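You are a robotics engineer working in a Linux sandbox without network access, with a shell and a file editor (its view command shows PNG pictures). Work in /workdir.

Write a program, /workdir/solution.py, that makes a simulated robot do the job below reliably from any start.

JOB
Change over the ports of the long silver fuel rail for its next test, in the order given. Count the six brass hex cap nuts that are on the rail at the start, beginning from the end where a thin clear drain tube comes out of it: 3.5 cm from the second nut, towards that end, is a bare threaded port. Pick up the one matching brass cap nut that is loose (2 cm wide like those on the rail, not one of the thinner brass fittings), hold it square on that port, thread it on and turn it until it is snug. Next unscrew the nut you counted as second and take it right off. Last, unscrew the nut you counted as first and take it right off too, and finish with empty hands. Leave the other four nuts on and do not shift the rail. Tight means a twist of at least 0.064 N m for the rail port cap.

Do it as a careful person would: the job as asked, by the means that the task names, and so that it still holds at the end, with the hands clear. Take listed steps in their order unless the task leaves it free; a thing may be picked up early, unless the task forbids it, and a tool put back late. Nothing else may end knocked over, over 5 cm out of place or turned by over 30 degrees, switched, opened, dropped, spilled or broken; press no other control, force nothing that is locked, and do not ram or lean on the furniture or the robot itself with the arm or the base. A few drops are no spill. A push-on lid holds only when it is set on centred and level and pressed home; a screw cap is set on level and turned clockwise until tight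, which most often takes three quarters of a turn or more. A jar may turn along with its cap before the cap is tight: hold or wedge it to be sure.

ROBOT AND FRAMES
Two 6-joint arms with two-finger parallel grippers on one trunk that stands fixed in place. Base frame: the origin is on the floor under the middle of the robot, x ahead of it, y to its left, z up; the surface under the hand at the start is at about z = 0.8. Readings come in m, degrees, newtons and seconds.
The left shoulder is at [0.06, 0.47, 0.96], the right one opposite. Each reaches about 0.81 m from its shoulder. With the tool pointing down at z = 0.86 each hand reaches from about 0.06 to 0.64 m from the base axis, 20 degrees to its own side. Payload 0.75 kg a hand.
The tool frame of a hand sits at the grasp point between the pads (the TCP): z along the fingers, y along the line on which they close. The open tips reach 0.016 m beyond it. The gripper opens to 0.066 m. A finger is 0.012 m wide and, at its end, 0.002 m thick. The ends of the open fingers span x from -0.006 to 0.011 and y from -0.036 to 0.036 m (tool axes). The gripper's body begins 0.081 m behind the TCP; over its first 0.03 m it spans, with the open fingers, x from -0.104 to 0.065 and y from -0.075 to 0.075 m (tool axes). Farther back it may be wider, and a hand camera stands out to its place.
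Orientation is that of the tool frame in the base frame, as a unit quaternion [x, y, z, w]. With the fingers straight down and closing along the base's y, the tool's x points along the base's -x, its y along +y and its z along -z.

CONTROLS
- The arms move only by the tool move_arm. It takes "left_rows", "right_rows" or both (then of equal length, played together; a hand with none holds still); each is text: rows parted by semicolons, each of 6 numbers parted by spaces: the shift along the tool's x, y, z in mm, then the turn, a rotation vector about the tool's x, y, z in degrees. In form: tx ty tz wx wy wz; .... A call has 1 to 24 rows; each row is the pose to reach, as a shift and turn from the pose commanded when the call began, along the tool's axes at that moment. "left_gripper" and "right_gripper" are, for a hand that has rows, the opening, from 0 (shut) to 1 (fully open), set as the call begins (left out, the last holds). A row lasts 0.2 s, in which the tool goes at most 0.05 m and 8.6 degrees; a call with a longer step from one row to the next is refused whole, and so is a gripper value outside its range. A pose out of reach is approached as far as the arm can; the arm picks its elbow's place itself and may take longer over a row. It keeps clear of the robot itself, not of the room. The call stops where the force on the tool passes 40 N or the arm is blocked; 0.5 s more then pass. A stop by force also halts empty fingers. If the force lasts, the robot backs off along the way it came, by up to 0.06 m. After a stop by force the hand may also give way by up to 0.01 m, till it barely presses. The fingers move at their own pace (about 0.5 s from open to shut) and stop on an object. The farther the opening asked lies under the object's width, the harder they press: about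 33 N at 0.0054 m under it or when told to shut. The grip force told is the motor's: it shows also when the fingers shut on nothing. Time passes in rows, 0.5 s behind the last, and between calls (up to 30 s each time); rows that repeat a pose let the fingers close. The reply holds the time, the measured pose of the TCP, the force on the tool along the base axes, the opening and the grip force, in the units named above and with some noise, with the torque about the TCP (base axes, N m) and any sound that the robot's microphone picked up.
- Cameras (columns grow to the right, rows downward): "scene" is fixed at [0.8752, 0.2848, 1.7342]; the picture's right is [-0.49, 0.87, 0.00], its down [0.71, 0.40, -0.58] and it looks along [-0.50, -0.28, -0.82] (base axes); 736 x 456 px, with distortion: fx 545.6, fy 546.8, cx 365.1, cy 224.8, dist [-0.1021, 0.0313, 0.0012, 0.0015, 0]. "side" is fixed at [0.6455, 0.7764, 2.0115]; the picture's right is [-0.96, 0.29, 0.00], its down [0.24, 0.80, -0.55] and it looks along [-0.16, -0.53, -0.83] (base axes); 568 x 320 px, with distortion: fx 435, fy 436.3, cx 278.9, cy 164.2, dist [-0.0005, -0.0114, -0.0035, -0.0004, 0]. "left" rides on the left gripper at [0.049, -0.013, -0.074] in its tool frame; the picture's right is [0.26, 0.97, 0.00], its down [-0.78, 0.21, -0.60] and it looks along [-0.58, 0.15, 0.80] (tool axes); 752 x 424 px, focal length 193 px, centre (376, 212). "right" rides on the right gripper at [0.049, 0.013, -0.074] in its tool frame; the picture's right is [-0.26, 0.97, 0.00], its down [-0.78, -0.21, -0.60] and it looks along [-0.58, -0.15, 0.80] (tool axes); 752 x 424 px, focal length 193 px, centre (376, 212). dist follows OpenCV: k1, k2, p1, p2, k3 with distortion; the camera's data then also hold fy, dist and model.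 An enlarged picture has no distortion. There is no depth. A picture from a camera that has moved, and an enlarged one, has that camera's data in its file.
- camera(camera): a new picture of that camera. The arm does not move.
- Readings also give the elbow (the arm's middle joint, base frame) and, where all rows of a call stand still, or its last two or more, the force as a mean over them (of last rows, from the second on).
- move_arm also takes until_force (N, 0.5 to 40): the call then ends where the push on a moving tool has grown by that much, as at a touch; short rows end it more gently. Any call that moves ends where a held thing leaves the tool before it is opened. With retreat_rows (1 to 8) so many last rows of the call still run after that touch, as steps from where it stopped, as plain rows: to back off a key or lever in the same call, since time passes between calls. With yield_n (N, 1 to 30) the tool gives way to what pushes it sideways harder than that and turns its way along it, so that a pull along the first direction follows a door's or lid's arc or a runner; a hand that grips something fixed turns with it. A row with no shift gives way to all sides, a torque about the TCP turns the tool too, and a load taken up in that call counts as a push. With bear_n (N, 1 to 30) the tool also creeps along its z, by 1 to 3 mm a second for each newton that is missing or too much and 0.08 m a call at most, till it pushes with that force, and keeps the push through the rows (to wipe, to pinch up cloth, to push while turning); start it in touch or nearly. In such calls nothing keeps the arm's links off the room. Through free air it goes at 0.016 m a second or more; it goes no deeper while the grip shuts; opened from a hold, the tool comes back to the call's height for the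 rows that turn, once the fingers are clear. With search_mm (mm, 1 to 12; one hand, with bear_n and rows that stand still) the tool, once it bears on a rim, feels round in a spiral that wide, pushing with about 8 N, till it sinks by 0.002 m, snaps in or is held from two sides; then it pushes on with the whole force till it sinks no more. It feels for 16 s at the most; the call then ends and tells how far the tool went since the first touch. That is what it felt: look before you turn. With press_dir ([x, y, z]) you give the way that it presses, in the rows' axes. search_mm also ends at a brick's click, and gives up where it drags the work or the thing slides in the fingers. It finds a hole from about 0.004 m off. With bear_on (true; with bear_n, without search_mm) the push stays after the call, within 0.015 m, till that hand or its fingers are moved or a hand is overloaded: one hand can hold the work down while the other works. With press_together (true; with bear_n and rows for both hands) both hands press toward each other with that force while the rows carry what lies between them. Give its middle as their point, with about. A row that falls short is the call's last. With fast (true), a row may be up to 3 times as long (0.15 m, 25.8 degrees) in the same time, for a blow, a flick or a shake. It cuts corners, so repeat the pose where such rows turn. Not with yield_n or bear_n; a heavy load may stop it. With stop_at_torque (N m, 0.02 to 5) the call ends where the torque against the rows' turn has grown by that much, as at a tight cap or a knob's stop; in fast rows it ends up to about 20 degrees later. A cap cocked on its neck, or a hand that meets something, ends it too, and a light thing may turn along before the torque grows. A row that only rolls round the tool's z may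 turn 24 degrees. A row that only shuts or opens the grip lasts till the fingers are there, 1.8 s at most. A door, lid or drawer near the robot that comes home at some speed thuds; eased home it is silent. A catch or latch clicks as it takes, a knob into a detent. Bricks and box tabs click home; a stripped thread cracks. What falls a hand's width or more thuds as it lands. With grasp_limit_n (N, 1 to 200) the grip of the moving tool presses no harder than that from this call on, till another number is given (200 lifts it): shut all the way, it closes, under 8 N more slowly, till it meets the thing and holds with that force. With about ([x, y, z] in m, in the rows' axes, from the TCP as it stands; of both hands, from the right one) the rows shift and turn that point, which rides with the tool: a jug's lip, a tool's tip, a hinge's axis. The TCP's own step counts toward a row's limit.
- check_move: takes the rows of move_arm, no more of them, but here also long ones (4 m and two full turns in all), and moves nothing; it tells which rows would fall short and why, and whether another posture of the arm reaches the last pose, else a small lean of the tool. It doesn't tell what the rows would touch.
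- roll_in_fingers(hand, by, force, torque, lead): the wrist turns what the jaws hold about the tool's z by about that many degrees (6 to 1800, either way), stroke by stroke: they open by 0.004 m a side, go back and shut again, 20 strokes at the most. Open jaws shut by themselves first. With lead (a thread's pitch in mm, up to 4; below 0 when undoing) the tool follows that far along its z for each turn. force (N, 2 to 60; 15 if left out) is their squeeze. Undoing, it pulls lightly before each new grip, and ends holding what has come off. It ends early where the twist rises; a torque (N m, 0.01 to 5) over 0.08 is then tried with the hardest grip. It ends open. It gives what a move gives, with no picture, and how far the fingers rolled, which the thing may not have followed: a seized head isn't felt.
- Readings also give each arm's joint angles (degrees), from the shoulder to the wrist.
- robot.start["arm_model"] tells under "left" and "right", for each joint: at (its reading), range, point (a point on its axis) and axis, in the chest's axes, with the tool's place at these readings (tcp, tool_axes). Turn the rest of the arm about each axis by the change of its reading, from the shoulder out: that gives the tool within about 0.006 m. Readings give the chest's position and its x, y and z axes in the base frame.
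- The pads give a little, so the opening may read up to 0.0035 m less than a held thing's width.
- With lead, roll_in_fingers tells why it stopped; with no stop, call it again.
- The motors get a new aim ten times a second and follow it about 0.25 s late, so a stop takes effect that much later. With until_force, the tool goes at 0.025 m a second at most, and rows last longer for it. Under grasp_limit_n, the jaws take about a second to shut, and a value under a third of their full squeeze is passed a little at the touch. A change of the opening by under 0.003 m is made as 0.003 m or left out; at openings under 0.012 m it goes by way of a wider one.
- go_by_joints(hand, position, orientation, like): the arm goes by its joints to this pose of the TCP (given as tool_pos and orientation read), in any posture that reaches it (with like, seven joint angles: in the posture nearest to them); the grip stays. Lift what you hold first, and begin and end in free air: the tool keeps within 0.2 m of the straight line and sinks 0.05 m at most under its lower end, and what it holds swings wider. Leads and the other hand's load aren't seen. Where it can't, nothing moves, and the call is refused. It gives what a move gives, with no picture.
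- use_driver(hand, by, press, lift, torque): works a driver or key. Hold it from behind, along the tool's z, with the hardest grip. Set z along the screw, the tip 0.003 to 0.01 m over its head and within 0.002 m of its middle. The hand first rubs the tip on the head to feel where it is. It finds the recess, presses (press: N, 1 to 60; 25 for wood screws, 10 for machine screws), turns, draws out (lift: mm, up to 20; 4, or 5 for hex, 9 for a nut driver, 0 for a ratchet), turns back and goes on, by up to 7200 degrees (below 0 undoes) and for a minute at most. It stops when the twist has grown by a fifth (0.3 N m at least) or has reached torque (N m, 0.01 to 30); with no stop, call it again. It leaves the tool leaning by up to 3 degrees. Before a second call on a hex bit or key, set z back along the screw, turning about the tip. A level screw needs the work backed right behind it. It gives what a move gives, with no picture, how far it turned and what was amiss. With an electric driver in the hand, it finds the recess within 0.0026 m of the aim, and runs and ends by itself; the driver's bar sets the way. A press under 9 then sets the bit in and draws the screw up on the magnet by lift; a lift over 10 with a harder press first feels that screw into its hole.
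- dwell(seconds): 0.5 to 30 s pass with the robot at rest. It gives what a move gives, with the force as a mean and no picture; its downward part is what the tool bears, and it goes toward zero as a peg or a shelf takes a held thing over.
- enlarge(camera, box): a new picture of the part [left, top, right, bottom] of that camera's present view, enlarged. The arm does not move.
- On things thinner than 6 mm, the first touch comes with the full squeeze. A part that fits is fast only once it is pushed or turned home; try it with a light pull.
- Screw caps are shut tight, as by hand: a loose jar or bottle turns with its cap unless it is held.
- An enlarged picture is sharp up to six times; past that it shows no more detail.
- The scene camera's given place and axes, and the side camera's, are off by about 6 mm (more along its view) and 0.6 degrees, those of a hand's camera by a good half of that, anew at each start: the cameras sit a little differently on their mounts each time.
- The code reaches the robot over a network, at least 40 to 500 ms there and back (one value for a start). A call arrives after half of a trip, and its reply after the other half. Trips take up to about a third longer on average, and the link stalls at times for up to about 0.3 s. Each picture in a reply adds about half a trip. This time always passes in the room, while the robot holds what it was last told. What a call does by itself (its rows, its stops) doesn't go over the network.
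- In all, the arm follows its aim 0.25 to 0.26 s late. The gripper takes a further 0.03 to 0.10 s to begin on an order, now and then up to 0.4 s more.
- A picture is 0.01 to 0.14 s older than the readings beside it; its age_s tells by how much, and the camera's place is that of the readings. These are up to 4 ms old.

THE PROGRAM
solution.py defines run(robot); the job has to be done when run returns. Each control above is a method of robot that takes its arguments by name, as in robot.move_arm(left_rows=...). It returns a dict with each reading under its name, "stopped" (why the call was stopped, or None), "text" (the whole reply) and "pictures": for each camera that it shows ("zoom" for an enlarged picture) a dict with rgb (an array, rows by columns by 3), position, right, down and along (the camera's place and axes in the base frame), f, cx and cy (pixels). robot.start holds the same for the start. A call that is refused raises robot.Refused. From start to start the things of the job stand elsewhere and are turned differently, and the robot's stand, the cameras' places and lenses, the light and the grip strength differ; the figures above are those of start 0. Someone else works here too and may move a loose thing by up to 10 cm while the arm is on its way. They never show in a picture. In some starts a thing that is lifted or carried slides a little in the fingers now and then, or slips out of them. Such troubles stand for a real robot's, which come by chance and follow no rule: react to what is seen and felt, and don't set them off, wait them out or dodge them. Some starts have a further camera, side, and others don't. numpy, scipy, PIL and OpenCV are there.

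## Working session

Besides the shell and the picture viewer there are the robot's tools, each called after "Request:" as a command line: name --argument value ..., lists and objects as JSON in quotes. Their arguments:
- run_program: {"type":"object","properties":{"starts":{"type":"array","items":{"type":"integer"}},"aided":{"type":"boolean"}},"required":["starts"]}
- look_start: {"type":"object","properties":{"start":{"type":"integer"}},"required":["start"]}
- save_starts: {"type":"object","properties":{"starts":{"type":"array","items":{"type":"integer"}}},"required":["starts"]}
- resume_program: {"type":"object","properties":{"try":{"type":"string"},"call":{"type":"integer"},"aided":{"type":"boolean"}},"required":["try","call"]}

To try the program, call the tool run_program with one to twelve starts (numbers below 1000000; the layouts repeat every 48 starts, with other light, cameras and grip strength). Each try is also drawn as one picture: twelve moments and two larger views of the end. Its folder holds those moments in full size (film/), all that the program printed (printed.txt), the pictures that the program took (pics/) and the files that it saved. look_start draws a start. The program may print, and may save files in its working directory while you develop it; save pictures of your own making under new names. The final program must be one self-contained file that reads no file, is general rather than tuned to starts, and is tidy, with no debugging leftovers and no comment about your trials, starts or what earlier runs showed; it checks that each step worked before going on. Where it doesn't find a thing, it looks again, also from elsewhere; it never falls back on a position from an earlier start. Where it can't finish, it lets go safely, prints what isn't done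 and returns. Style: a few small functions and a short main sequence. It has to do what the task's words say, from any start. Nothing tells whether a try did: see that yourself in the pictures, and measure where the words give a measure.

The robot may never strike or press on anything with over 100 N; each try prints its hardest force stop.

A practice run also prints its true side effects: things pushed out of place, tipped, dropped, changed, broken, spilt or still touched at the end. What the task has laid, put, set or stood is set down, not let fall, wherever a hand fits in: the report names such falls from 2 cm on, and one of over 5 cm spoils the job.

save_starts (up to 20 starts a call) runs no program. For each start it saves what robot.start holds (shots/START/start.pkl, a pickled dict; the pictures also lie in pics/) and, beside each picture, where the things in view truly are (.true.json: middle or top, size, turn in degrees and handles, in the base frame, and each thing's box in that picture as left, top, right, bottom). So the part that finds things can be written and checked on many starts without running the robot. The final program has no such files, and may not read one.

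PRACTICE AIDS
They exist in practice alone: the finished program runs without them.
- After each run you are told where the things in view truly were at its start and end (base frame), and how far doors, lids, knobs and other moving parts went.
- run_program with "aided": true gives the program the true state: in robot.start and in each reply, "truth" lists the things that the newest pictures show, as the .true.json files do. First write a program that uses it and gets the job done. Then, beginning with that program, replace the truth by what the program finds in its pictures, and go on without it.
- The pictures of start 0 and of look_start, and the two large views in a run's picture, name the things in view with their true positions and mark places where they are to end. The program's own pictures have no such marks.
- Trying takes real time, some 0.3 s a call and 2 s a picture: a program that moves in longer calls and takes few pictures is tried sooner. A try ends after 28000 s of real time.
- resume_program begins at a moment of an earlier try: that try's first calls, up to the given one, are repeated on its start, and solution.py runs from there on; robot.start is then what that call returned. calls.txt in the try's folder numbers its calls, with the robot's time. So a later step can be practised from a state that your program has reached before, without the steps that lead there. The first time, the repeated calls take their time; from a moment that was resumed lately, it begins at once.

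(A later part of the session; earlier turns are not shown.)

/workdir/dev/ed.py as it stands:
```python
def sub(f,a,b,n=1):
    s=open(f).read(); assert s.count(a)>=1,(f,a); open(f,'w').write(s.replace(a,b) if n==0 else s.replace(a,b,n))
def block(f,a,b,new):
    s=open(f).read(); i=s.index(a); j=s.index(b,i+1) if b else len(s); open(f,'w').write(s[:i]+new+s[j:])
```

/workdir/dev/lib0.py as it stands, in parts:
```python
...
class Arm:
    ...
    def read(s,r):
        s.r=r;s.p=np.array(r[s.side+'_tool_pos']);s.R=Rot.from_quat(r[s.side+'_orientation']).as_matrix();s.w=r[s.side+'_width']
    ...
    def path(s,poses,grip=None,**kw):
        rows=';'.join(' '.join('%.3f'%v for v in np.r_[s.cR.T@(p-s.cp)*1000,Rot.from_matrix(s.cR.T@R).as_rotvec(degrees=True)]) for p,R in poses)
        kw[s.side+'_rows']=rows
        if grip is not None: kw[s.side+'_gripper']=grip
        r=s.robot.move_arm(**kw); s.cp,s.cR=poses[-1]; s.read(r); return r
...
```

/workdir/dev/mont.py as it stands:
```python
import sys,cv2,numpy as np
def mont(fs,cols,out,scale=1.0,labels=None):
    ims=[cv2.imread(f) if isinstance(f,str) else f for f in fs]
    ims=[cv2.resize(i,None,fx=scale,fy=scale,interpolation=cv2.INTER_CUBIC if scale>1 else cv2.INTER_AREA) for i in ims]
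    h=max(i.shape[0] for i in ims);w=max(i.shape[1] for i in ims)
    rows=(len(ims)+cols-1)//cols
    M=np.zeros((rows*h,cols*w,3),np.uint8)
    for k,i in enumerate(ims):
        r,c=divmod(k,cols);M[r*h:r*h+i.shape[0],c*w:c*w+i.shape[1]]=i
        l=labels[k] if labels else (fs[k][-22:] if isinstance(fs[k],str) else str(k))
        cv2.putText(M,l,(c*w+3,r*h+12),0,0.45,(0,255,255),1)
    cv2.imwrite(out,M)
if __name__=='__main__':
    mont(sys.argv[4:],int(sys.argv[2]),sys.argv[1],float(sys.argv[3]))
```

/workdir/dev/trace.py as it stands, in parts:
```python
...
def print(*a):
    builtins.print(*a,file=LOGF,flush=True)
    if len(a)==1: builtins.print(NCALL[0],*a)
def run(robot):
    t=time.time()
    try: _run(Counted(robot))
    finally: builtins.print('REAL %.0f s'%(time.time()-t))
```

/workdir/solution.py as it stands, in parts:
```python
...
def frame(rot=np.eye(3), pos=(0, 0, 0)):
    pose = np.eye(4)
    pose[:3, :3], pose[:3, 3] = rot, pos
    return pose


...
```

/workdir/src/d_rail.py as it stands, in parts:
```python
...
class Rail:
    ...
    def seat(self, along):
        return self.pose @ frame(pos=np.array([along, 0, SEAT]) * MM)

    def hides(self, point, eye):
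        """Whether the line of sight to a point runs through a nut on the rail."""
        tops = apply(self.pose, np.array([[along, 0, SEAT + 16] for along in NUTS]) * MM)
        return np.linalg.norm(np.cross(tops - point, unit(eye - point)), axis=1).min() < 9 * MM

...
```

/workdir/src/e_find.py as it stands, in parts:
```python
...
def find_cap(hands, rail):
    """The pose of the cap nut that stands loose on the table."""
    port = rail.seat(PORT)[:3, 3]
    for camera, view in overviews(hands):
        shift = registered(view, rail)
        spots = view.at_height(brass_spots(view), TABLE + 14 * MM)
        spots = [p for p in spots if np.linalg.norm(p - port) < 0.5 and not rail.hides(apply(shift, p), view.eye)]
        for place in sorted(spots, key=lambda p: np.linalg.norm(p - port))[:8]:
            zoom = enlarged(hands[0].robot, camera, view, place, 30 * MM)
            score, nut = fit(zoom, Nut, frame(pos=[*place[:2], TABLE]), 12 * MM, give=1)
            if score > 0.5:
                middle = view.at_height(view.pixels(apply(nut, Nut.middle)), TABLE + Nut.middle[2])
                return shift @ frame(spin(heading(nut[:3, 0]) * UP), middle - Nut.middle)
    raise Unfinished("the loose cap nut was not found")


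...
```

Request:
run_program --starts '[28,19,0,8,2,6,16,23,26,34]' --aided true

```text
start 28: the program crashed; ended at 44 s after 38 calls; force stops 0; side effects: rail cap is still touched; picture: runs/016_start28/film.png
truly, at the start (base frame, m): fuel rail assembly middle [0.498, -0.061, 0.844], turned 0.0 degrees; rail port cap middle [0.35, -0.1, 0.811], turned -90.0 degrees; holder drain tube middle [0.521, -0.094, 0.845]; rail port cap middle [0.579, 0.151, 0.879], turned 0.0 degrees; rail port cap middle [0.581, -0.179, 0.879], turned 0.0 degrees; rail port cap middle [0.581, -0.215, 0.879], turned 0.0 degrees; rail port cap middle [0.58, -0.03, 0.879], turned 0.0 degrees; rail port cap middle [0.582, -0.292, 0.879], turned 0.0 degrees; rail port cap middle [0.582, -0.328, 0.879], turned 0.0 degrees
truly, at the end (base frame, m): fuel rail assembly middle [0.498, -0.061, 0.844], turned 0.0 degrees; rail port cap middle [0.524, 0.034, 0.968], turned -85.0 degrees; rail port cap middle [0.58, -0.03, 0.879], turned 0.0 degrees; rail port cap middle [0.579, 0.151, 0.879], turned 0.0 degrees; holder drain tube middle [0.521, -0.094, 0.845]; rail port cap middle [0.581, -0.179, 0.879], turned 0.0 degrees; small centring ring middle [0.734, 0.021, 0.807], turned -90.0 degrees; rail port cap middle [0.581, -0.215, 0.879], turned 0.0 degrees; large centring ring middle [0.733, -0.082, 0.807], turned -90.0 degrees; two-clip lead housing middle [0.701, 0.216, 0.808], turned -179.0 degrees; rail port cap middle [0.582, -0.328, 0.879], turned 0.0 degrees; short cap screw middle [0.789, 0.046, 0.808], turned -90.0 degrees; A15 lead housing middle [0.738, 0.222, 0.808], turned -180.0 degrees; rail port cap middle [0.582, -0.292, 0.879], turned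 0.0 degrees; short cap screw middle [0.807, 0.047, 0.808], turned -90.0 degrees; short cap screw middle [0.827, 0.05, 0.808], turned -90.0 degrees
truly, parts that move: clip jaw lever turns from 0 (shut) to 26 (open) degrees: -0 at the start, -0 to -0 on the way, -0 at the end; clip jaw lever turns from 0 (shut) to 26 (open) degrees: -0 at the start, -0 to -0 on the way, -0 at the end; socket latch button slides from 0 (shut) to 4 (open) mm: -0 at the start, -0 to -0 on the way, -0 at the end; test key slides from 0 (shut) to 2 (open) mm: -0 at the start, -0 to -0 on the way, -0 at the end
REAL 70 s
Traceback (most recent call last):
  File "solution.py", line 1077, in run
    try: _run(Counted(robot))
         ~~~~^^^^^^^^^^^^^^^^
  File "solution.py", line 1014, in run
    persist(step, hands, rail, *more)
    ~~~~~~~^^^^^^^^^^^^^^^^^^^^^^^^^^
  File "solution.py", line 999, in persist
    return step(hands, rail, *more)
  File "solution.py", line 1062, in g
    print('>>',f.__qualname__,[round(float(x),3) for x in a if isinstance(x,(int,float))]);r=f(*a,**k)
                                                                                             ~^^^^^^^^
  File "solution.py", line 868, in place_cap
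    sight_rail(hand, rail, NUTS[1])
    ~~~~~~~~~~^^^^^^^^^^^^^^^^^^^^^
  File "solution.py", line 1062, in g
    print('>>',f.__qualname__,[round(float(x),3) for x in a if isinstance(x,(int,float))]);r=f(*a,**k)
                                                                                             ~^^^^^^^^
  File "solution.py", line 735, in sight_rail
    return rail.move(seen, nut)
           ^^^^^^^^^
AttributeError: 'Rail' object has no attribute 'move'

start 19: the program crashed; ended at 41 s after 34 calls; force stops 0; side effects: rail cap is still touched; picture: runs/016_start19/film.png
truly, at the start (base frame, m): fuel rail assembly middle [0.523, -0.013, 0.844], turned -4.0 degrees; rail port cap middle [0.35, -0.1, 0.811], turned -90.0 degrees; rail port cap middle [0.618, 0.193, 0.879], turned -4.0 degrees; rail port cap middle [0.607, 0.012, 0.879], turned -4.0 degrees; holder drain tube middle [0.543, -0.047, 0.845]; rail port cap middle [0.598, -0.136, 0.879], turned -4.0 degrees; rail port cap middle [0.596, -0.172, 0.879], turned -4.0 degrees; rail port cap middle [0.591, -0.249, 0.879], turned -4.0 degrees; two-clip lead housing middle [0.701, 0.216, 0.808], turned -179.0 degrees; rail port cap middle [0.589, -0.285, 0.879], turned -4.0 degrees; two-clip lead middle [0.705, 0.327, 0.802]; two-clip lead middle [0.711, 0.325, 0.803]; A15 lead housing middle [0.738, 0.222, 0.808], turned -180.0 degrees
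truly, at the end (base frame, m): fuel rail assembly middle [0.523, -0.013, 0.844], turned -4.0 degrees; rail port cap middle [0.552, 0.055, 0.982], turned -80.0 degrees; rail port cap middle [0.607, 0.012, 0.879], turned -4.0 degrees; holder drain tube middle [0.543, -0.047, 0.845]; rail port cap middle [0.618, 0.193, 0.879], turned -4.0 degrees; rail port cap middle [0.598, -0.136, 0.879], turned -4.0 degrees; rail port cap middle [0.596, -0.172, 0.879], turned -4.0 degrees; small centring ring middle [0.734, 0.021, 0.807], turned -90.0 degrees; two-clip lead housing middle [0.701, 0.216, 0.808], turned -179.0 degrees; large centring ring middle [0.733, -0.082, 0.807], turned -90.0 degrees; short cap screw middle [0.789, 0.045, 0.808], turned -90.0 degrees; A15 lead housing middle [0.738, 0.222, 0.808], turned -180.0 degrees; short cap screw middle [0.807, 0.047, 0.808], turned -90.0 degrees; rail port cap middle [0.591, -0.249, 0.879], turned -4.0 degrees; A14 lead housing middle [0.777, 0.224, 0.808], turned 172.0 degrees; short cap screw middle [0.827, 0.05, 0.808], turned -90.0 degrees
truly, parts that move: clip jaw lever turns from 0 (shut) to 26 (open) degrees: -0 at the start, -0 to -0 on the way, -0 at the end; clip jaw lever turns from 0 (shut) to 26 (open) degrees: -0 at the start, -0 to -0 on the way, -0 at the end; socket latch button slides from 0 (shut) to 4 (open) mm: -0 at the start, -0 to -0 on the way, -0 at the end; test key slides from 0 (shut) to 2 (open) mm: -0 at the start, -0 to -0 on the way, -0 at the end
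REAL 55 s
Traceback (most recent call last):
  File "solution.py", line 1077, in run
    try: _run(Counted(robot))
         ~~~~^^^^^^^^^^^^^^^^
  File "solution.py", line 1014, in run
    persist(step, hands, rail, *more)
    ~~~~~~~^^^^^^^^^^^^^^^^^^^^^^^^^^
  File "solution.py", line 999, in persist
    return step(hands, rail, *more)
  File "solution.py", line 1062, in g
    print('>>',f.__qualname__,[round(float(x),3) for x in a if isinstance(x,(int,float))]);r=f(*a,**k)
                                                                                             ~^^^^^^^^
  File "solution.py", line 868, in place_cap
    sight_rail(hand, rail, NUTS[1])
    ~~~~~~~~~~^^^^^^^^^^^^^^^^^^^^^
  File "solution.py", line 1062, in g
    print('>>',f.__qualname__,[round(float(x),3) for x in a if isinstance(x,(int,float))]);r=f(*a,**k)
                                                                                             ~^^^^^^^^
  File "solution.py", line 735, in sight_rail
    return rail.move(seen, nut)
           ^^^^^^^^^
AttributeError: 'Rail' object has no attribute 'move'

start 0: the program crashed; ended at 32 s after 36 calls; force stops 0; side effects: rail cap is still touched; picture: runs/016_start0/film.png
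truly, at the start (base frame, m): fuel rail assembly middle [0.505, 0.061, 0.844], turned 2.0 degrees; rail port cap middle [0.35, -0.05, 0.811], turned -90.0 degrees; rail port cap middle [0.579, 0.276, 0.879], turned 2.0 degrees; rail port cap middle [0.586, 0.094, 0.879], turned 2.0 degrees; holder drain tube middle [0.529, 0.029, 0.845]; rail port cap middle [0.594, -0.09, 0.879], turned 2.0 degrees; rail port cap middle [0.592, -0.054, 0.879], turned 2.0 degrees; rail port cap middle [0.597, -0.167, 0.879], turned 2.0 degrees; rail port cap middle [0.598, -0.203, 0.879], turned 2.0 degrees
truly, at the end (base frame, m): fuel rail assembly middle [0.505, 0.061, 0.844], turned 2.0 degrees; rail port cap middle [0.562, 0.117, 0.978], turned -76.0 degrees; rail port cap middle [0.586, 0.094, 0.879], turned 2.0 degrees; holder drain tube middle [0.529, 0.029, 0.845]; rail port cap middle [0.579, 0.276, 0.879], turned 2.0 degrees; rail port cap middle [0.592, -0.054, 0.879], turned 2.0 degrees; rail port cap middle [0.594, -0.09, 0.879], turned 2.0 degrees; small centring ring middle [0.734, 0.071, 0.807], turned -90.0 degrees; two-clip lead housing middle [0.701, 0.266, 0.808], turned -179.0 degrees; large centring ring middle [0.733, -0.032, 0.807], turned -90.0 degrees; short cap screw middle [0.789, 0.095, 0.808], turned -90.0 degrees; A15 lead housing middle [0.738, 0.272, 0.808], turned -180.0 degrees; rail port cap middle [0.597, -0.167, 0.879], turned 2.0 degrees; short cap screw middle [0.807, 0.097, 0.808], turned -90.0 degrees; A14 lead housing middle [0.777, 0.274, 0.808], turned 172.0 degrees; short cap screw middle [0.827, 0.1, 0.808], turned -90.0 degrees
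truly, parts that move: clip jaw lever turns from 0 (shut) to 26 (open) degrees: -0 at the start, -0 to -0 on the way, -0 at the end; clip jaw lever turns from 0 (shut) to 26 (open) degrees: -0 at the start, -0 to -0 on the way, -0 at the end; socket latch button slides from 0 (shut) to 4 (open) mm: -0 at the start, -0 to -0 on the way, -0 at the end; test key slides from 0 (shut) to 2 (open) mm: -0 at the start, -0 to -0 on the way, -0 at the end
REAL 62 s
Traceback (most recent call last):
  File "solution.py", line 1077, in run
    try: _run(Counted(robot))
         ~~~~^^^^^^^^^^^^^^^^
  File "solution.py", line 1014, in run
    persist(step, hands, rail, *more)
    ~~~~~~~^^^^^^^^^^^^^^^^^^^^^^^^^^
  File "solution.py", line 999, in persist
    return step(hands, rail, *more)
  File "solution.py", line 1062, in g
    print('>>',f.__qualname__,[round(float(x),3) for x in a if isinstance(x,(int,float))]);r=f(*a,**k)
                                                                                             ~^^^^^^^^
  File "solution.py", line 868, in place_cap
    sight_rail(hand, rail, NUTS[1])
    ~~~~~~~~~~^^^^^^^^^^^^^^^^^^^^^
  File "solution.py", line 1062, in g
    print('>>',f.__qualname__,[round(float(x),3) for x in a if isinstance(x,(int,float))]);r=f(*a,**k)
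                                                                                             ~^^^^^^^^
  File "solution.py", line 735, in sight_rail
    return rail.move(seen, nut)
           ^^^^^^^^^
AttributeError: 'Rail' object has no attribute 'move'

start 8: the program crashed; ended at 39 s after 33 calls; force stops 0; side effects: rail cap is still touched; picture: runs/016_start8/film.png
truly, at the start (base frame, m): fuel rail assembly middle [0.47, -0.021, 0.844], turned 2.0 degrees; rail port cap middle [0.543, 0.194, 0.879], turned 2.0 degrees; rail port cap middle [0.3, -0.15, 0.811], turned -90.0 degrees; rail port cap middle [0.551, 0.013, 0.879], turned 2.0 degrees; holder drain tube middle [0.494, -0.053, 0.845]; rail port cap middle [0.558, -0.136, 0.879], turned 2.0 degrees; rail port cap middle [0.559, -0.172, 0.879], turned 2.0 degrees; rail port cap middle [0.563, -0.249, 0.879], turned 2.0 degrees; two-clip lead housing middle [0.651, 0.166, 0.808], turned -179.0 degrees; rail port cap middle [0.565, -0.285, 0.879], turned 2.0 degrees; A15 lead housing middle [0.688, 0.172, 0.808], turned -180.0 degrees; two-clip lead middle [0.655, 0.277, 0.802]; two-clip lead middle [0.661, 0.275, 0.803]; small centring ring middle [0.684, -0.029, 0.807], turned -90.0 degrees
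truly, at the end (base frame, m): fuel rail assembly middle [0.47, -0.021, 0.844], turned 2.0 degrees; rail port cap middle [0.51, 0.038, 0.959], turned -84.0 degrees; rail port cap middle [0.551, 0.013, 0.879], turned 2.0 degrees; holder drain tube middle [0.494, -0.053, 0.845]; rail port cap middle [0.543, 0.194, 0.879], turned 2.0 degrees; rail port cap middle [0.558, -0.136, 0.879], turned 2.0 degrees; rail port cap middle [0.559, -0.172, 0.879], turned 2.0 degrees; small centring ring middle [0.684, -0.029, 0.807], turned -90.0 degrees; two-clip lead housing middle [0.651, 0.166, 0.808], turned -179.0 degrees; A15 lead housing middle [0.688, 0.172, 0.808], turned -180.0 degrees; short cap screw middle [0.739, -0.005, 0.808], turned -90.0 degrees; large centring ring middle [0.683, -0.132, 0.807], turned -90.0 degrees; A14 lead housing middle [0.727, 0.174, 0.808], turned 172.0 degrees; short cap screw middle [0.757, -0.003, 0.808], turned -90.0 degrees; rail port cap middle [0.563, -0.249, 0.879], turned 2.0 degrees; sensor lead plug middle [0.749, 0.163, 0.806], turned 179.0 degrees
truly, parts that move: clip jaw lever turns from 0 (shut) to 26 (open) degrees: -0 at the start, -0 to -0 on the way, -0 at the end; clip jaw lever turns from 0 (shut) to 26 (open) degrees: -0 at the start, -0 to -0 on the way, -0 at the end; socket latch button slides from 0 (shut) to 4 (open) mm: -0 at the start, -0 to -0 on the way, -0 at the end; test key slides from 0 (shut) to 2 (open) mm: -0 at the start, -0 to -0 on the way, -0 at the end
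REAL 62 s
Traceback (most recent call last):
  File "solution.py", line 1077, in run
    try: _run(Counted(robot))
         ~~~~^^^^^^^^^^^^^^^^
  File "solution.py", line 1014, in run
    persist(step, hands, rail, *more)
    ~~~~~~~^^^^^^^^^^^^^^^^^^^^^^^^^^
  File "solution.py", line 999, in persist
    return step(hands, rail, *more)
  File "solution.py", line 1062, in g
    print('>>',f.__qualname__,[round(float(x),3) for x in a if isinstance(x,(int,float))]);r=f(*a,**k)
                                                                                             ~^^^^^^^^
  File "solution.py", line 868, in place_cap
    sight_rail(hand, rail, NUTS[1])
    ~~~~~~~~~~^^^^^^^^^^^^^^^^^^^^^
  File "solution.py", line 1062, in g
    print('>>',f.__qualname__,[round(float(x),3) for x in a if isinstance(x,(int,float))]);r=f(*a,**k)
                                                                                             ~^^^^^^^^
  File "solution.py", line 735, in sight_rail
    return rail.move(seen, nut)
           ^^^^^^^^^
AttributeError: 'Rail' object has no attribute 'move'

start 2: the program crashed; ended at 37 s after 33 calls; force stops 0; side effects: rail cap is still touched; picture: runs/016_start2/film.png
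truly, at the start (base frame, m): fuel rail assembly middle [0.553, 0.197, 0.844], turned 180.0 degrees; rail port cap middle [0.471, -0.015, 0.879], turned 180.0 degrees; rail port cap middle [0.471, 0.166, 0.879], turned 180.0 degrees; rail drain tube middle [0.31, -0.121, 0.795]; rail port cap middle [0.4, 0.0, 0.811], turned -90.0 degrees; rail port cap middle [0.47, 0.315, 0.879], turned 180.0 degrees; rail port cap middle [0.47, 0.351, 0.879], turned 180.0 degrees; holder drain tube middle [0.53, 0.23, 0.845]; rail port cap middle [0.47, 0.428, 0.879], turned 180.0 degrees; rail port cap middle [0.47, 0.464, 0.879], turned 180.0 degrees
truly, at the end (base frame, m): fuel rail assembly middle [0.553, 0.197, 0.844], turned 180.0 degrees; rail port cap middle [0.467, 0.185, 0.971], turned -83.0 degrees; rail port cap middle [0.471, 0.166, 0.879], turned 180.0 degrees; holder drain tube middle [0.53, 0.23, 0.845]; rail port cap middle [0.47, 0.315, 0.879], turned 180.0 degrees; rail port cap middle [0.47, 0.351, 0.879], turned 180.0 degrees; rail port cap middle [0.471, -0.015, 0.879], turned 180.0 degrees; rail port cap middle [0.47, 0.428, 0.879], turned 180.0 degrees; rail port cap middle [0.47, 0.464, 0.879], turned 180.0 degrees; two-clip lead housing middle [0.751, 0.316, 0.808], turned -179.0 degrees; small centring ring middle [0.784, 0.121, 0.807], turned -90.0 degrees; socket latch button middle [0.7, -0.515, 0.883], slid to -0.0 (shut 0.0, open 0.004); A15 lead housing middle [0.788, 0.322, 0.808], turned -180.0 degrees; rail drain tube middle [0.31, -0.121, 0.795]; large centring ring middle [0.783, 0.018, 0.807], turned -90.0 degrees; short cap screw middle [0.839, 0.145, 0.808], turned -90.0 degrees
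truly, parts that move: socket latch button slides from 0 (shut) to 4 (open) mm: -0 at the start, -0 to -0 on the way, -0 at the end; test key slides from 0 (shut) to 2 (open) mm: -0 at the start, -0 to -0 on the way, -0 at the end
REAL 64 s
Traceback (most recent call last):
  File "solution.py", line 1077, in run
    try: _run(Counted(robot))
         ~~~~^^^^^^^^^^^^^^^^
  File "solution.py", line 1014, in run
    persist(step, hands, rail, *more)
    ~~~~~~~^^^^^^^^^^^^^^^^^^^^^^^^^^
  File "solution.py", line 999, in persist
    return step(hands, rail, *more)
  File "solution.py", line 1062, in g
    print('>>',f.__qualname__,[round(float(x),3) for x in a if isinstance(x,(int,float))]);r=f(*a,**k)
                                                                                             ~^^^^^^^^
  File "solution.py", line 868, in place_cap
    sight_rail(hand, rail, NUTS[1])
    ~~~~~~~~~~^^^^^^^^^^^^^^^^^^^^^
  File "solution.py", line 1062, in g
    print('>>',f.__qualname__,[round(float(x),3) for x in a if isinstance(x,(int,float))]);r=f(*a,**k)
                                                                                             ~^^^^^^^^
  File "solution.py", line 735, in sight_rail
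    return rail.move(seen, nut)
           ^^^^^^^^^
AttributeError: 'Rail' object has no attribute 'move'

start 6: the program crashed; ended at 43 s after 33 calls; force stops 0; side effects: rail cap is still touched; picture: runs/016_start6/film.png
truly, at the start (base frame, m): fuel rail assembly middle [0.584, 0.054, 0.844], turned 178.0 degrees; rail port cap middle [0.4, -0.05, 0.811], turned -90.0 degrees; rail port cap middle [0.496, -0.156, 0.879], turned 178.0 degrees; rail drain tube middle [0.327, -0.257, 0.805]; rail port cap middle [0.501, 0.026, 0.879], turned 178.0 degrees; rail port cap middle [0.505, 0.174, 0.879], turned 178.0 degrees; rail port cap middle [0.506, 0.211, 0.879], turned 178.0 degrees; rail port cap middle [0.508, 0.288, 0.879], turned 178.0 degrees; rail port cap middle [0.509, 0.324, 0.879], turned 178.0 degrees; holder drain tube middle [0.562, 0.087, 0.845]
truly, at the end (base frame, m): fuel rail assembly middle [0.584, 0.054, 0.844], turned 178.0 degrees; rail port cap middle [0.476, -0.003, 0.982], turned -119.0 degrees; rail port cap middle [0.501, 0.026, 0.879], turned 178.0 degrees; rail port cap middle [0.496, -0.156, 0.879], turned 178.0 degrees; holder drain tube middle [0.562, 0.087, 0.845]; rail port cap middle [0.505, 0.174, 0.879], turned 178.0 degrees; rail port cap middle [0.506, 0.211, 0.879], turned 178.0 degrees; rail port cap middle [0.509, 0.324, 0.879], turned 178.0 degrees; rail port cap middle [0.508, 0.288, 0.879], turned 178.0 degrees; rail drain tube middle [0.327, -0.257, 0.805]; large centring ring middle [0.783, -0.032, 0.807], turned -90.0 degrees; small centring ring middle [0.784, 0.071, 0.807], turned -90.0 degrees; drilled centring ring middle [0.789, -0.145, 0.807], turned -90.0 degrees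; short cap screw middle [0.839, 0.096, 0.808], turned -90.0 degrees; two-clip lead housing middle [0.751, 0.266, 0.808], turned -179.0 degrees; short cap screw middle [0.857, 0.097, 0.808], turned -90.0 degrees
truly, parts that move: socket latch button slides from 0 (shut) to 4 (open) mm: -0 at the start, -0 to -0 on the way, -0 at the end
REAL 71 s
Traceback (most recent call last):
  File "solution.py", line 1077, in run
    try: _run(Counted(robot))
         ~~~~^^^^^^^^^^^^^^^^
  File "solution.py", line 1014, in run
    persist(step, hands, rail, *more)
    ~~~~~~~^^^^^^^^^^^^^^^^^^^^^^^^^^
  File "solution.py", line 999, in persist
    return step(hands, rail, *more)
  File "solution.py", line 1062, in g
    print('>>',f.__qualname__,[round(float(x),3) for x in a if isinstance(x,(int,float))]);r=f(*a,**k)
                                                                                             ~^^^^^^^^
  File "solution.py", line 868, in place_cap
    sight_rail(hand, rail, NUTS[1])
    ~~~~~~~~~~^^^^^^^^^^^^^^^^^^^^^
  File "solution.py", line 1062, in g
    print('>>',f.__qualname__,[round(float(x),3) for x in a if isinstance(x,(int,float))]);r=f(*a,**k)
                                                                                             ~^^^^^^^^
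  File "solution.py", line 735, in sight_rail
    return rail.move(seen, nut)
           ^^^^^^^^^
AttributeError: 'Rail' object has no attribute 'move'

start 16: the program crashed; ended at 36 s after 37 calls; force stops 0; side effects: rail cap is still touched; picture: runs/016_start16/film.png
truly, at the start (base frame, m): fuel rail assembly middle [0.473, -0.191, 0.844], turned -1.0 degrees; rail port cap middle [0.556, 0.02, 0.879], turned -1.0 degrees; rail port cap middle [0.3, -0.25, 0.811], turned -90.0 degrees; holder drain tube middle [0.495, -0.224, 0.845]; rail port cap middle [0.555, -0.31, 0.879], turned -1.0 degrees; rail port cap middle [0.555, -0.161, 0.879], turned -1.0 degrees; rail port cap middle [0.555, -0.346, 0.879], turned -1.0 degrees; rail port cap middle [0.555, -0.423, 0.879], turned -1.0 degrees; rail port cap middle [0.555, -0.459, 0.879], turned -1.0 degrees; two-clip lead housing middle [0.651, 0.066, 0.808], turned -179.0 degrees
truly, at the end (base frame, m): fuel rail assembly middle [0.473, -0.191, 0.844], turned -1.0 degrees; rail port cap middle [0.532, -0.168, 0.975], turned -126.0 degrees; rail port cap middle [0.555, -0.161, 0.879], turned -1.0 degrees; holder drain tube middle [0.495, -0.224, 0.845]; rail port cap middle [0.555, -0.31, 0.879], turned -1.0 degrees; rail port cap middle [0.555, -0.346, 0.879], turned -1.0 degrees; rail port cap middle [0.556, 0.02, 0.879], turned -1.0 degrees; small centring ring middle [0.684, -0.129, 0.807], turned -90.0 degrees; large centring ring middle [0.683, -0.232, 0.807], turned -90.0 degrees; rail port cap middle [0.555, -0.423, 0.879], turned -1.0 degrees; short cap screw middle [0.739, -0.105, 0.808], turned -90.0 degrees; short cap screw middle [0.757, -0.103, 0.808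], turned -90.0 degrees; drilled centring ring middle [0.689, -0.345, 0.807], turned -90.0 degrees; rail port cap middle [0.555, -0.459, 0.879], turned -1.0 degrees; short cap screw middle [0.777, -0.1, 0.808], turned -90.0 degrees; two-clip lead housing middle [0.651, 0.066, 0.808], turned -179.0 degrees
truly, parts that move: clip jaw lever turns from 0 (shut) to 26 (open) degrees: -0 at the start, -0 to -0 on the way, -0 at the end; clip jaw lever turns from 0 (shut) to 26 (open) degrees: -0 at the start, -0 to -0 on the way, -0 at the end; socket latch button slides from 0 (shut) to 4 (open) mm: -0 at the start, -0 to -0 on the way, -0 at the end
REAL 52 s
Traceback (most recent call last):
  File "solution.py", line 1077, in run
    try: _run(Counted(robot))
         ~~~~^^^^^^^^^^^^^^^^
  File "solution.py", line 1014, in run
    persist(step, hands, rail, *more)
    ~~~~~~~^^^^^^^^^^^^^^^^^^^^^^^^^^
  File "solution.py", line 999, in persist
    return step(hands, rail, *more)
  File "solution.py", line 1062, in g
    print('>>',f.__qualname__,[round(float(x),3) for x in a if isinstance(x,(int,float))]);r=f(*a,**k)
                                                                                             ~^^^^^^^^
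  File "solution.py", line 868, in place_cap
    sight_rail(hand, rail, NUTS[1])
    ~~~~~~~~~~^^^^^^^^^^^^^^^^^^^^^
  File "solution.py", line 1062, in g
    print('>>',f.__qualname__,[round(float(x),3) for x in a if isinstance(x,(int,float))]);r=f(*a,**k)
                                                                                             ~^^^^^^^^
  File "solution.py", line 735, in sight_rail
    return rail.move(seen, nut)
           ^^^^^^^^^
AttributeError: 'Rail' object has no attribute 'move'

start 23: the program crashed; ended at 32 s after 31 calls; force stops 0; side effects: rail cap is still touched; picture: runs/016_start23/film.png
truly, at the start (base frame, m): fuel rail assembly middle [0.535, 0.066, 0.844], turned -180.0 degrees; rail port cap middle [0.451, 0.183, 0.879], turned -180.0 degrees; rail port cap middle [0.451, 0.219, 0.879], turned -180.0 degrees; rail port cap middle [0.453, 0.035, 0.879], turned -180.0 degrees; rail port cap middle [0.45, 0.296, 0.879], turned -180.0 degrees; rail port cap middle [0.35, 0.0, 0.811], turned -90.0 degrees; rail port cap middle [0.449, 0.332, 0.879], turned -180.0 degrees; holder drain tube middle [0.512, 0.099, 0.845]; rail port cap middle [0.455, -0.147, 0.879], turned -180.0 degrees; rail drain tube middle [0.297, -0.272, 0.815]
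truly, at the end (base frame, m): fuel rail assembly middle [0.535, 0.066, 0.844], turned -180.0 degrees; rail port cap middle [0.433, -0.008, 0.97], turned -112.0 degrees; rail port cap middle [0.453, 0.035, 0.879], turned -180.0 degrees; rail port cap middle [0.455, -0.147, 0.879], turned -180.0 degrees; holder drain tube middle [0.512, 0.099, 0.845]; rail port cap middle [0.451, 0.183, 0.879], turned -180.0 degrees; rail port cap middle [0.449, 0.332, 0.879], turned -180.0 degrees; rail port cap middle [0.451, 0.219, 0.879], turned -180.0 degrees; rail port cap middle [0.45, 0.296, 0.879], turned -180.0 degrees; rail drain tube middle [0.297, -0.272, 0.815]; large centring ring middle [0.733, 0.018, 0.807], turned -90.0 degrees; drilled centring ring middle [0.739, -0.095, 0.807], turned -90.0 degrees; small centring ring middle [0.734, 0.121, 0.807], turned -90.0 degrees; crocodile clip middle [0.685, 0.527, 0.804], turned -90.0 degrees; clip jaw lever middle [0.685, 0.54, 0.804], turned to -0.0 degrees (shut 0.0, open 26.0); short cap screw middle [0.789, 0.145, 0.808], turned -90.0 degrees
truly, parts that move: clip jaw lever turns from 0 (shut) to 26 (open) degrees: -0 at the start, -0 to -0 on the way, -0 at the end; clip jaw lever turns from 0 (shut) to 26 (open) degrees: -0 at the start, -0 to -0 on the way, -0 at the end; socket latch button slides from 0 (shut) to 4 (open) mm: -0 at the start, -0 to -0 on the way, -0 at the end; test key slides from 0 (shut) to 2 (open) mm: -0 at the start, -0 to -0 on the way, -0 at the end; power key slides from 0 (shut) to 2 (open) mm: -0 at the start, -0 to -0 on the way, -0 at the end; clip jaw lever turns from 0 (shut) to 26 (open) degrees: -0 at the start, -0 to -0 on the way, -0 at the end
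REAL 78 s
Traceback (most recent call last):
  File "solution.py", line 1077, in run
    try: _run(Counted(robot))
         ~~~~^^^^^^^^^^^^^^^^
  File "solution.py", line 1014, in run
    persist(step, hands, rail, *more)
    ~~~~~~~^^^^^^^^^^^^^^^^^^^^^^^^^^
  File "solution.py", line 999, in persist
    return step(hands, rail, *more)
  File "solution.py", line 1062, in g
    print('>>',f.__qualname__,[round(float(x),3) for x in a if isinstance(x,(int,float))]);r=f(*a,**k)
                                                                                             ~^^^^^^^^
  File "solution.py", line 868, in place_cap
    sight_rail(hand, rail, NUTS[1])
    ~~~~~~~~~~^^^^^^^^^^^^^^^^^^^^^
  File "solution.py", line 1062, in g
    print('>>',f.__qualname__,[round(float(x),3) for x in a if isinstance(x,(int,float))]);r=f(*a,**k)
                                                                                             ~^^^^^^^^
  File "solution.py", line 735, in sight_rail
    return rail.move(seen, nut)
           ^^^^^^^^^
AttributeError: 'Rail' object has no attribute 'move'

start 26: the program crashed; ended at 31 s after 35 calls; force stops 0; side effects: rail cap is still touched; picture: runs/016_start26/film.png
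truly, at the start (base frame, m): fuel rail assembly middle [0.459, 0.192, 0.844], turned 178.0 degrees; rail port cap middle [0.373, -0.018, 0.879], turned 178.0 degrees; rail port cap middle [0.378, 0.312, 0.879], turned 178.0 degrees; rail port cap middle [0.379, 0.348, 0.879], turned 178.0 degrees; rail port cap middle [0.3, 0.05, 0.811], turned -90.0 degrees; rail drain tube middle [0.2, -0.129, 0.842]; rail port cap middle [0.376, 0.163, 0.879], turned 178.0 degrees; rail port cap middle [0.38, 0.425, 0.879], turned 178.0 degrees; rail port cap middle [0.381, 0.461, 0.879], turned 178.0 degrees; holder drain tube middle [0.437, 0.226, 0.845]; two-clip lead housing middle [0.651, 0.366, 0.808], turned -179.0 degrees
truly, at the end (base frame, m): fuel rail assembly middle [0.459, 0.192, 0.844], turned 178.0 degrees; rail port cap middle [0.383, 0.166, 0.972], turned -90.0 degrees; rail port cap middle [0.376, 0.163, 0.879], turned 178.0 degrees; holder drain tube middle [0.437, 0.226, 0.845]; rail port cap middle [0.378, 0.312, 0.879], turned 178.0 degrees; rail port cap middle [0.379, 0.348, 0.879], turned 178.0 degrees; rail port cap middle [0.373, -0.018, 0.879], turned 178.0 degrees; rail port cap middle [0.38, 0.425, 0.879], turned 178.0 degrees; socket latch button middle [0.6, -0.465, 0.883], slid to -0.0 (shut 0.0, open 0.004); rail port cap middle [0.381, 0.461, 0.879], turned 178.0 degrees; test key middle [0.608, -0.589, 0.863], slid to -0.0 (shut 0.0, open 0.002); small centring ring middle [0.684, 0.171, 0.807], turned -90.0 degrees; power key middle [0.608, -0.644, 0.863], slid to -0.0 (shut 0.0, open 0.002); large centring ring middle [0.683, 0.068, 0.807], turned -90.0 degrees; rail drain tube middle [0.2, -0.129, 0.842]; two-clip lead housing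 middle [0.651, 0.366, 0.808], turned -179.0 degrees
truly, parts that move: clip jaw lever turns from 0 (shut) to 26 (open) degrees: -0 at the start, -0 to -0 on the way, -0 at the end; clip jaw lever turns from 0 (shut) to 26 (open) degrees: -0 at the start, -0 to -0 on the way, -0 at the end; clip jaw lever turns from 0 (shut) to 26 (open) degrees: -0 at the start, -0 to -0 on the way, -0 at the end; socket latch button slides from 0 (shut) to 4 (open) mm: -0 at the start, -0 to -0 on the way, -0 at the end; test key slides from 0 (shut) to 2 (open) mm: -0 at the start, -0 to -0 on the way, -0 at the end; ohm key slides from 0 (shut) to 2 (open) mm: -0 at the start, -0 to -0 on the way, -0 at the end; power key slides from 0 (shut) to 2 (open) mm: -0 at the start, -0 to -0 on the way, -0 at the end
REAL 96 s
Traceback (most recent call last):
  File "solution.py", line 1077, in run
    try: _run(Counted(robot))
         ~~~~^^^^^^^^^^^^^^^^
  File "solution.py", line 1014, in run
    persist(step, hands, rail, *more)
    ~~~~~~~^^^^^^^^^^^^^^^^^^^^^^^^^^
  File "solution.py", line 999, in persist
    return step(hands, rail, *more)
  File "solution.py", line 1062, in g
    print('>>',f.__qualname__,[round(float(x),3) for x in a if isinstance(x,(int,float))]);r=f(*a,**k)
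                                                                                             ~^^^^^^^^
  File "solution.py", line 868, in place_cap
    sight_rail(hand, rail, NUTS[1])
    ~~~~~~~~~~^^^^^^^^^^^^^^^^^^^^^
  File "solution.py", line 1062, in g
    print('>>',f.__qualname__,[round(float(x),3) for x in a if isinstance(x,(int,float))]);r=f(*a,**k)
                                                                                             ~^^^^^^^^
  File "solution.py", line 735, in sight_rail
    return rail.move(seen, nut)
           ^^^^^^^^^
AttributeError: 'Rail' object has no attribute 'move'

start 34: the program crashed; ended at 40 s after 43 calls; force stops 0; side effects: rail cap is still touched; picture: runs/016_start34/film.png
truly, at the start (base frame, m): fuel rail assembly middle [0.465, 0.017, 0.844], turned 1.0 degrees; rail port cap middle [0.539, 0.232, 0.879], turned 1.0 degrees; rail port cap middle [0.3, -0.05, 0.811], turned -90.0 degrees; rail port cap middle [0.546, 0.05, 0.879], turned 1.0 degrees; holder drain tube middle [0.489, -0.015, 0.845]; rail port cap middle [0.552, -0.098, 0.879], turned 1.0 degrees; rail port cap middle [0.553, -0.134, 0.879], turned 1.0 degrees; rail port cap middle [0.556, -0.211, 0.879], turned 1.0 degrees; rail port cap middle [0.557, -0.248, 0.879], turned 1.0 degrees; two-clip lead housing middle [0.651, 0.266, 0.808], turned -179.0 degrees; small centring ring middle [0.684, 0.071, 0.807], turned -90.0 degrees
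truly, at the end (base frame, m): fuel rail assembly middle [0.465, 0.017, 0.844], turned 1.0 degrees; rail port cap middle [0.517, 0.062, 0.972], turned -83.0 degrees; rail port cap middle [0.546, 0.05, 0.879], turned 1.0 degrees; holder drain tube middle [0.489, -0.015, 0.845]; rail port cap middle [0.552, -0.098, 0.879], turned 1.0 degrees; rail port cap middle [0.539, 0.232, 0.879], turned 1.0 degrees; rail port cap middle [0.553, -0.134, 0.879], turned 1.0 degrees; small centring ring middle [0.684, 0.071, 0.807], turned -90.0 degrees; large centring ring middle [0.683, -0.032, 0.807], turned -90.0 degrees; short cap screw middle [0.739, 0.095, 0.808], turned -90.0 degrees; rail port cap middle [0.556, -0.211, 0.879], turned 1.0 degrees; short cap screw middle [0.757, 0.097, 0.808], turned -90.0 degrees; two-clip lead housing middle [0.651, 0.266, 0.808], turned -179.0 degrees; socket latch button middle [0.6, -0.565, 0.883], slid to -0.0 (shut 0.0, open 0.004); short cap screw middle [0.777, 0.1, 0.808], turned -90.0 degrees; A15 lead housing middle [0.688, 0.272, 0.808], turned -180.0 degrees
truly, parts that move: clip jaw lever turns from 0 (shut) to 26 (open) degrees: -0 at the start, -0 to -0 on the way, -0 at the end; clip jaw lever turns from 0 (shut) to 26 (open) degrees: -0 at the start, -0 to -0 on the way, -0 at the end; socket latch button slides from 0 (shut) to 4 (open) mm: -0 at the start, -0 to -0 on the way, -0 at the end; test key slides from 0 (shut) to 2 (open) mm: -0 at the start, -0 to -0 on the way, -0 at the end; power key slides from 0 (shut) to 2 (open) mm: -0 at the start, -0 to -0 on the way, -0 at the end; ohm key slides from 0 (shut) to 2 (open) mm: -0 at the start, -0 to -0 on the way, -0 at the end
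REAL 71 s
Traceback (most recent call last):
  File "solution.py", line 1077, in run
    try: _run(Counted(robot))
         ~~~~^^^^^^^^^^^^^^^^
  File "solution.py", line 1014, in run
    persist(step, hands, rail, *more)
    ~~~~~~~^^^^^^^^^^^^^^^^^^^^^^^^^^
  File "solution.py", line 999, in persist
    return step(hands, rail, *more)
  File "solution.py", line 1062, in g
    print('>>',f.__qualname__,[round(float(x),3) for x in a if isinstance(x,(int,float))]);r=f(*a,**k)
                                                                                             ~^^^^^^^^
  File "solution.py", line 868, in place_cap
    sight_rail(hand, rail, NUTS[1])
    ~~~~~~~~~~^^^^^^^^^^^^^^^^^^^^^
  File "solution.py", line 1062, in g
    print('>>',f.__qualname__,[round(float(x),3) for x in a if isinstance(x,(int,float))]);r=f(*a,**k)
                                                                                             ~^^^^^^^^
  File "solution.py", line 735, in sight_rail
    return rail.move(seen, nut)
           ^^^^^^^^^
AttributeError: 'Rail' object has no attribute 'move'
```

```bash
cd /workdir; python3 - <<'EOF'
import sys;sys.path.insert(0,'dev')
from ed import *
sub('src/d_rail.py','''    def hides(''','''    def move(self, along, nut):
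        """Shift the frame so that a seat lies where its nut was seen."""
        self.pose = frame(pos=(nut - self.seat(along))[:3, 3]) @ self.pose

    def hides(''')
sub('dev/trace.py',"    finally: builtins","    except Exception:\n        import traceback;tb=traceback.format_exc();print('CRASH',tb);builtins.print('CRASH',tb.strip().split('\\n')[-1])\n    finally: builtins")
EOF
cat > dev/lint.py <<'EOF'
import ast,sys,builtins
t=ast.parse(open(sys.argv[1]).read())
defs={n.name for n in ast.walk(t) if isinstance(n,(ast.FunctionDef,ast.ClassDef))}
stored={n.attr for n in ast.walk(t) if isinstance(n,ast.Attribute) and isinstance(n.ctx,ast.Store)}
glob={n.id for b in t.body if not isinstance(b,ast.FunctionDef) for n in ast.walk(b) if isinstance(n,ast.Name) and isinstance(n.ctx,ast.Store) and not isinstance(b,ast.ClassDef)}
glob|={a.asname or a.name for n in ast.walk(t) if isinstance(n,(ast.Import,ast.ImportFrom)) for a in n.names}|{b.name for b in t.body if isinstance(b,(ast.FunctionDef,ast.ClassDef))}|set(dir(builtins))
cls={n.id for b in t.body if isinstance(b,ast.ClassDef) for s in b.body if isinstance(s,ast.Assign) for n in ast.walk(s) if isinstance(n,ast.Name)}
for n in ast.walk(t):
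    if isinstance(n,ast.Attribute):
        o=n.value.id if isinstance(n.value,ast.Name) else getattr(n.value,'attr','')
        if o in('rail','hand','self','wrench','view','chain','other','Nut','Port','shape','zoom') and n.attr not in defs|stored|cls|{'__name__'}: print('LINT attr',n.lineno,o,n.attr)
fs=[b for b in t.body if isinstance(b,ast.FunctionDef)]+[m for b in t.body if isinstance(b,ast.ClassDef) for m in b.body if isinstance(m,ast.FunctionDef)]
sig={}
for f in fs:
    loc={n.id for n in ast.walk(f) if isinstance(n,ast.Name) and isinstance(n.ctx,ast.Store)}|{n.arg for n in ast.walk(f) if isinstance(n,ast.arg)}|{n.name for n in ast.walk(f) if isinstance(n,(ast.FunctionDef,ast.ExceptHandler))}
    for n in ast.walk(f):
        if isinstance(n,ast.Name) and n.id not in loc|glob: print('LINT name',n.lineno,n.id)
    a=[x.arg for x in f.args.args if x.arg not in('self','cls')];sig.setdefault(f.name,[]).append((len(a)-len(f.args.defaults),99 if f.args.vararg or f.args.kwarg else len(a)))
for n in ast.walk(t):
    if isinstance(n,ast.Call) and not any(isinstance(a,ast.Starred) for a in n.args):
        k=getattr(n.func,'id',getattr(n.func,'attr',''));c=len(n.args)+len(n.keywords)
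        if k in sig and not any(lo<=c<=hi for lo,hi in sig[k]): print('LINT args',n.lineno,k)
EOF
cat > dev/build.sh <<'EOF'
cd /workdir; cat src/[a-f]_*.py $1 dev/trace.py > solution.py;  python3 dev/lint.py solution.py; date
EOF
sh dev/build.sh; for d in runs/016_*; do echo $d $(stat -c %y $d/ov0003.jpg | cut -c12-19) $(stat -c %y $d/log.txt | cut -c12-19) $(grep -E 'fit|>> (spot|pick|sight)' $d/log.txt | awk '{if($1==">>") printf "|%s ",$2; else printf "%s%s ",substr($3,1,1),substr($4,2)}'); done
```

```text
LINT args 503 lower
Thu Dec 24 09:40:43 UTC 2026
runs/016_start0 09:37:54 09:38:52 F.99 F.99 N.32 N.60 |pick_up |spot N.69 N.72 N.70 N.71 N.70 N.82 N.78 N.76 N.78 |sight_rail |spot N.80 N.29 P.91
runs/016_start16 09:39:22 09:40:09 F.00 F.95 N.19 N.24 N.20 N.28 N.30 N.14 N.59 |pick_up |spot N.71 N.76 N.79 N.78 N.79 N.76 N.74 |sight_rail |spot N.76 N.31 P.95
runs/016_start19 09:39:16 09:40:04 F.99 F.99 N.33 N.53 |pick_up |spot N.63 N.76 N.79 N.77 N.79 N.77 N.76 N.74 |sight_rail |spot N.81 N.23 P.81
runs/016_start2 09:37:54 09:38:54 F.94 F.99 N.62 |pick_up |spot N.66 N.67 N.76 N.75 N.73 N.74 N.70 N.72 |sight_rail |spot N.70 N.34 P.90
runs/016_start23 09:38:49 09:40:00 F.96 F.99 N.67 |pick_up |spot N.71 N.76 N.77 N.77 N.81 N.74 N.76 |sight_rail |spot N.71 N.35 P.94
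runs/016_start26 09:37:59 09:39:27 F.89 F.98 N.69 |pick_up |spot N.69 N.73 N.75 N.77 N.78 N.75 N.77 N.67 N.74 |sight_rail |spot N.74 N.33 P.87
runs/016_start28 09:38:39 09:39:45 F.99 F.99 N.24 N.62 |pick_up |spot N.67 N.74 N.76 N.71 N.73 N.74 N.72 N.70 N.73 N.74 |sight_rail |spot N.85 N.22 P.82
runs/016_start34 09:38:41 09:39:48 F.97 F.99 N.26 N.49 N.31 N.49 N.32 N.31 N.30 N.22 N.63 |pick_up |spot N.78 N.79 N.76 N.77 N.84 N.79 N.77 |sight_rail |spot N.80 N.27 P.87
runs/016_start6 09:37:53 09:38:58 F.99 F.00 N.56 |pick_up |spot N.77 N.79 N.79 N.81 N.82 N.85 N.78 N.78 |sight_rail |spot N.79 N.31 P.94
runs/016_start8 09:38:40 09:39:37 F.93 F.99 N.23 N.30 N.70 |pick_up |spot N.76 N.82 N.82 N.84 N.84 N.83 N.79 |sight_rail |spot N.81 N.26 P.85
```

```bash
cd /workdir; grep Fingers runs/016_start16/log.txt runs/016_start6/log.txt runs/016_start26/log.txt; grep 'fit Nut' runs/016_start34/log.txt | head -9;  python3 dev/mont.py dev/m.png 3 0.6 runs/016_start16/ov0003.jpg runs/016_start6/ov0006.jpg runs/016_start26/ov0003.jpg runs/016_start34/ov0010.jpg runs/016_start34/ov0012.jpg runs/016_start19/ov0010.jpg
```

```text
runs/016_start16/log.txt:   3   fit Fingers 1.00 [ 350.5  464.2 1040.9] tilt [-1.7  0.1] yaw -0.1 d [-1.1 -4.7 -1.3] 
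runs/016_start16/log.txt:   6   fit Fingers 0.95 [ 352.3 -469.2 1047.4] tilt [-1.8  0.1] yaw 0.3 d [0.4 0.3 5.3] 
runs/016_start6/log.txt:   3   fit Fingers 0.99 [ 354.8  467.  1041.6] tilt [-1.5  0. ] yaw 0.1 d [ 3.  -1.8 -0.9] 
runs/016_start6/log.txt:   6   fit Fingers 1.00 [ 349.1 -469.8 1041.6] tilt [-1.7  0.1] yaw -0.2 d [-3.  -0.6 -0.7] 
runs/016_start26/log.txt:   3   fit Fingers 0.89 [ 347.8  467.6 1044.6] tilt [-1.5 -0.1] yaw 0.1 d [-4.  -1.8  2.7] 
runs/016_start26/log.txt:   6   fit Fingers 0.98 [ 351.7 -469.3 1040.9] tilt [-1.6  0.1] yaw 0.2 d [ 0.1  0.3 -1.3] 
   9   fit Nut 0.26 [ 333.5 -167.8  678.8] tilt [-0.5  0.4] yaw 20.5 d [ -73.2  -84.1 -121.2] 
  10   fit Nut 0.49 [295.6 -68.7 793.3] tilt [-0.3  0.5] yaw -16.0 d [-4.6 -3.6 -6.7] 
  12   fit Nut 0.31 [344.9 -16.4 714.8] tilt [0.  0.8] yaw -24.7 d [-56.6  23.1 -85.2] 
  13   fit Nut 0.49 [305.7 -56.5 804.3] tilt [-0.2  0.2] yaw -16.6 d [ 2.7 -0.3  4.3] 
  14   fit Nut 0.32 [749.2 413.7 825.2] tilt [-0.3  0.1] yaw 23.6 d [ 5.8 -7.8 25.2] 
  15   fit Nut 0.31 [819.  465.6 784.4] tilt [0.4 0.5] yaw -25.6 d [  2.3   1.3 -15.6] 
  19   fit Nut 0.30 [635.6  38.4 798.5] tilt [-0.  -0.5] yaw -12.0 d [ 4.2 -3.2 -1.5] 
  20   fit Nut 0.22 [368.7 -57.3 780.2] tilt [0.7 0.6] yaw -8.6 d [  9.   -8.1 -19.8] 
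  21   fit Nut 0.63 [300.6 -53.3 801.8] tilt [0.3 0.3] yaw -16.9 d [ 1.  -0.4  1.8] 
```

View /workdir/dev/m.png

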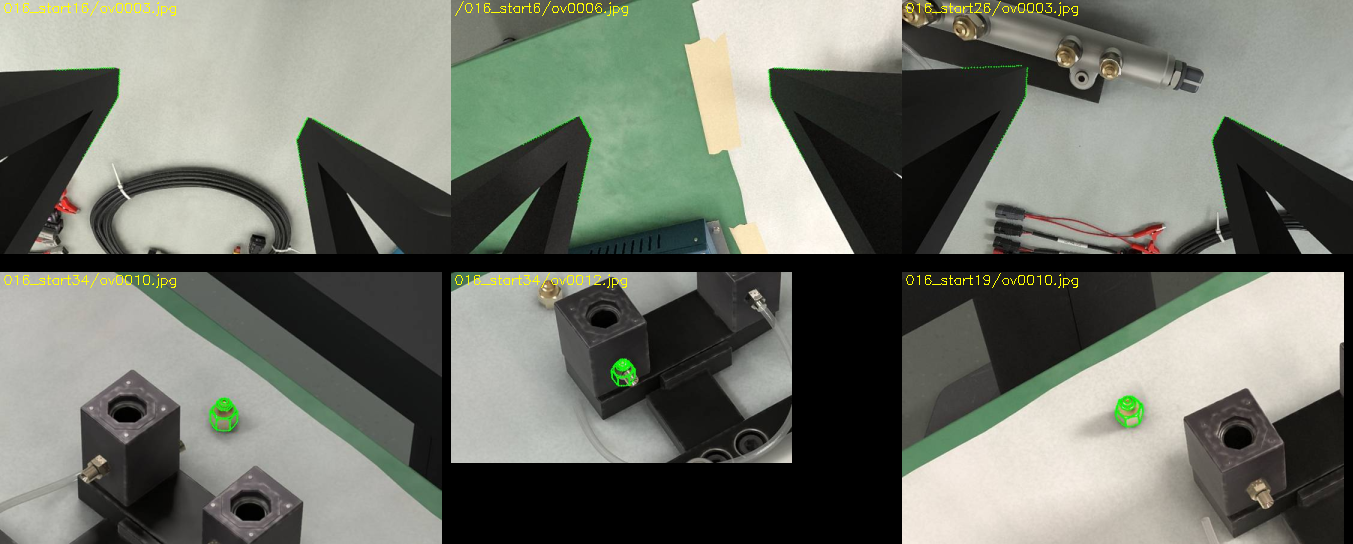

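```bash
cd /workdir; sed -i 's/if score > 0.5:/if score > 0.43:/' src/e_find.py; sed -i "s/if k in sig and not/if k in sig and k!='lower' and not/" dev/lint.py; sh dev/build.sh
```

```text
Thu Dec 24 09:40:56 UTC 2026
```

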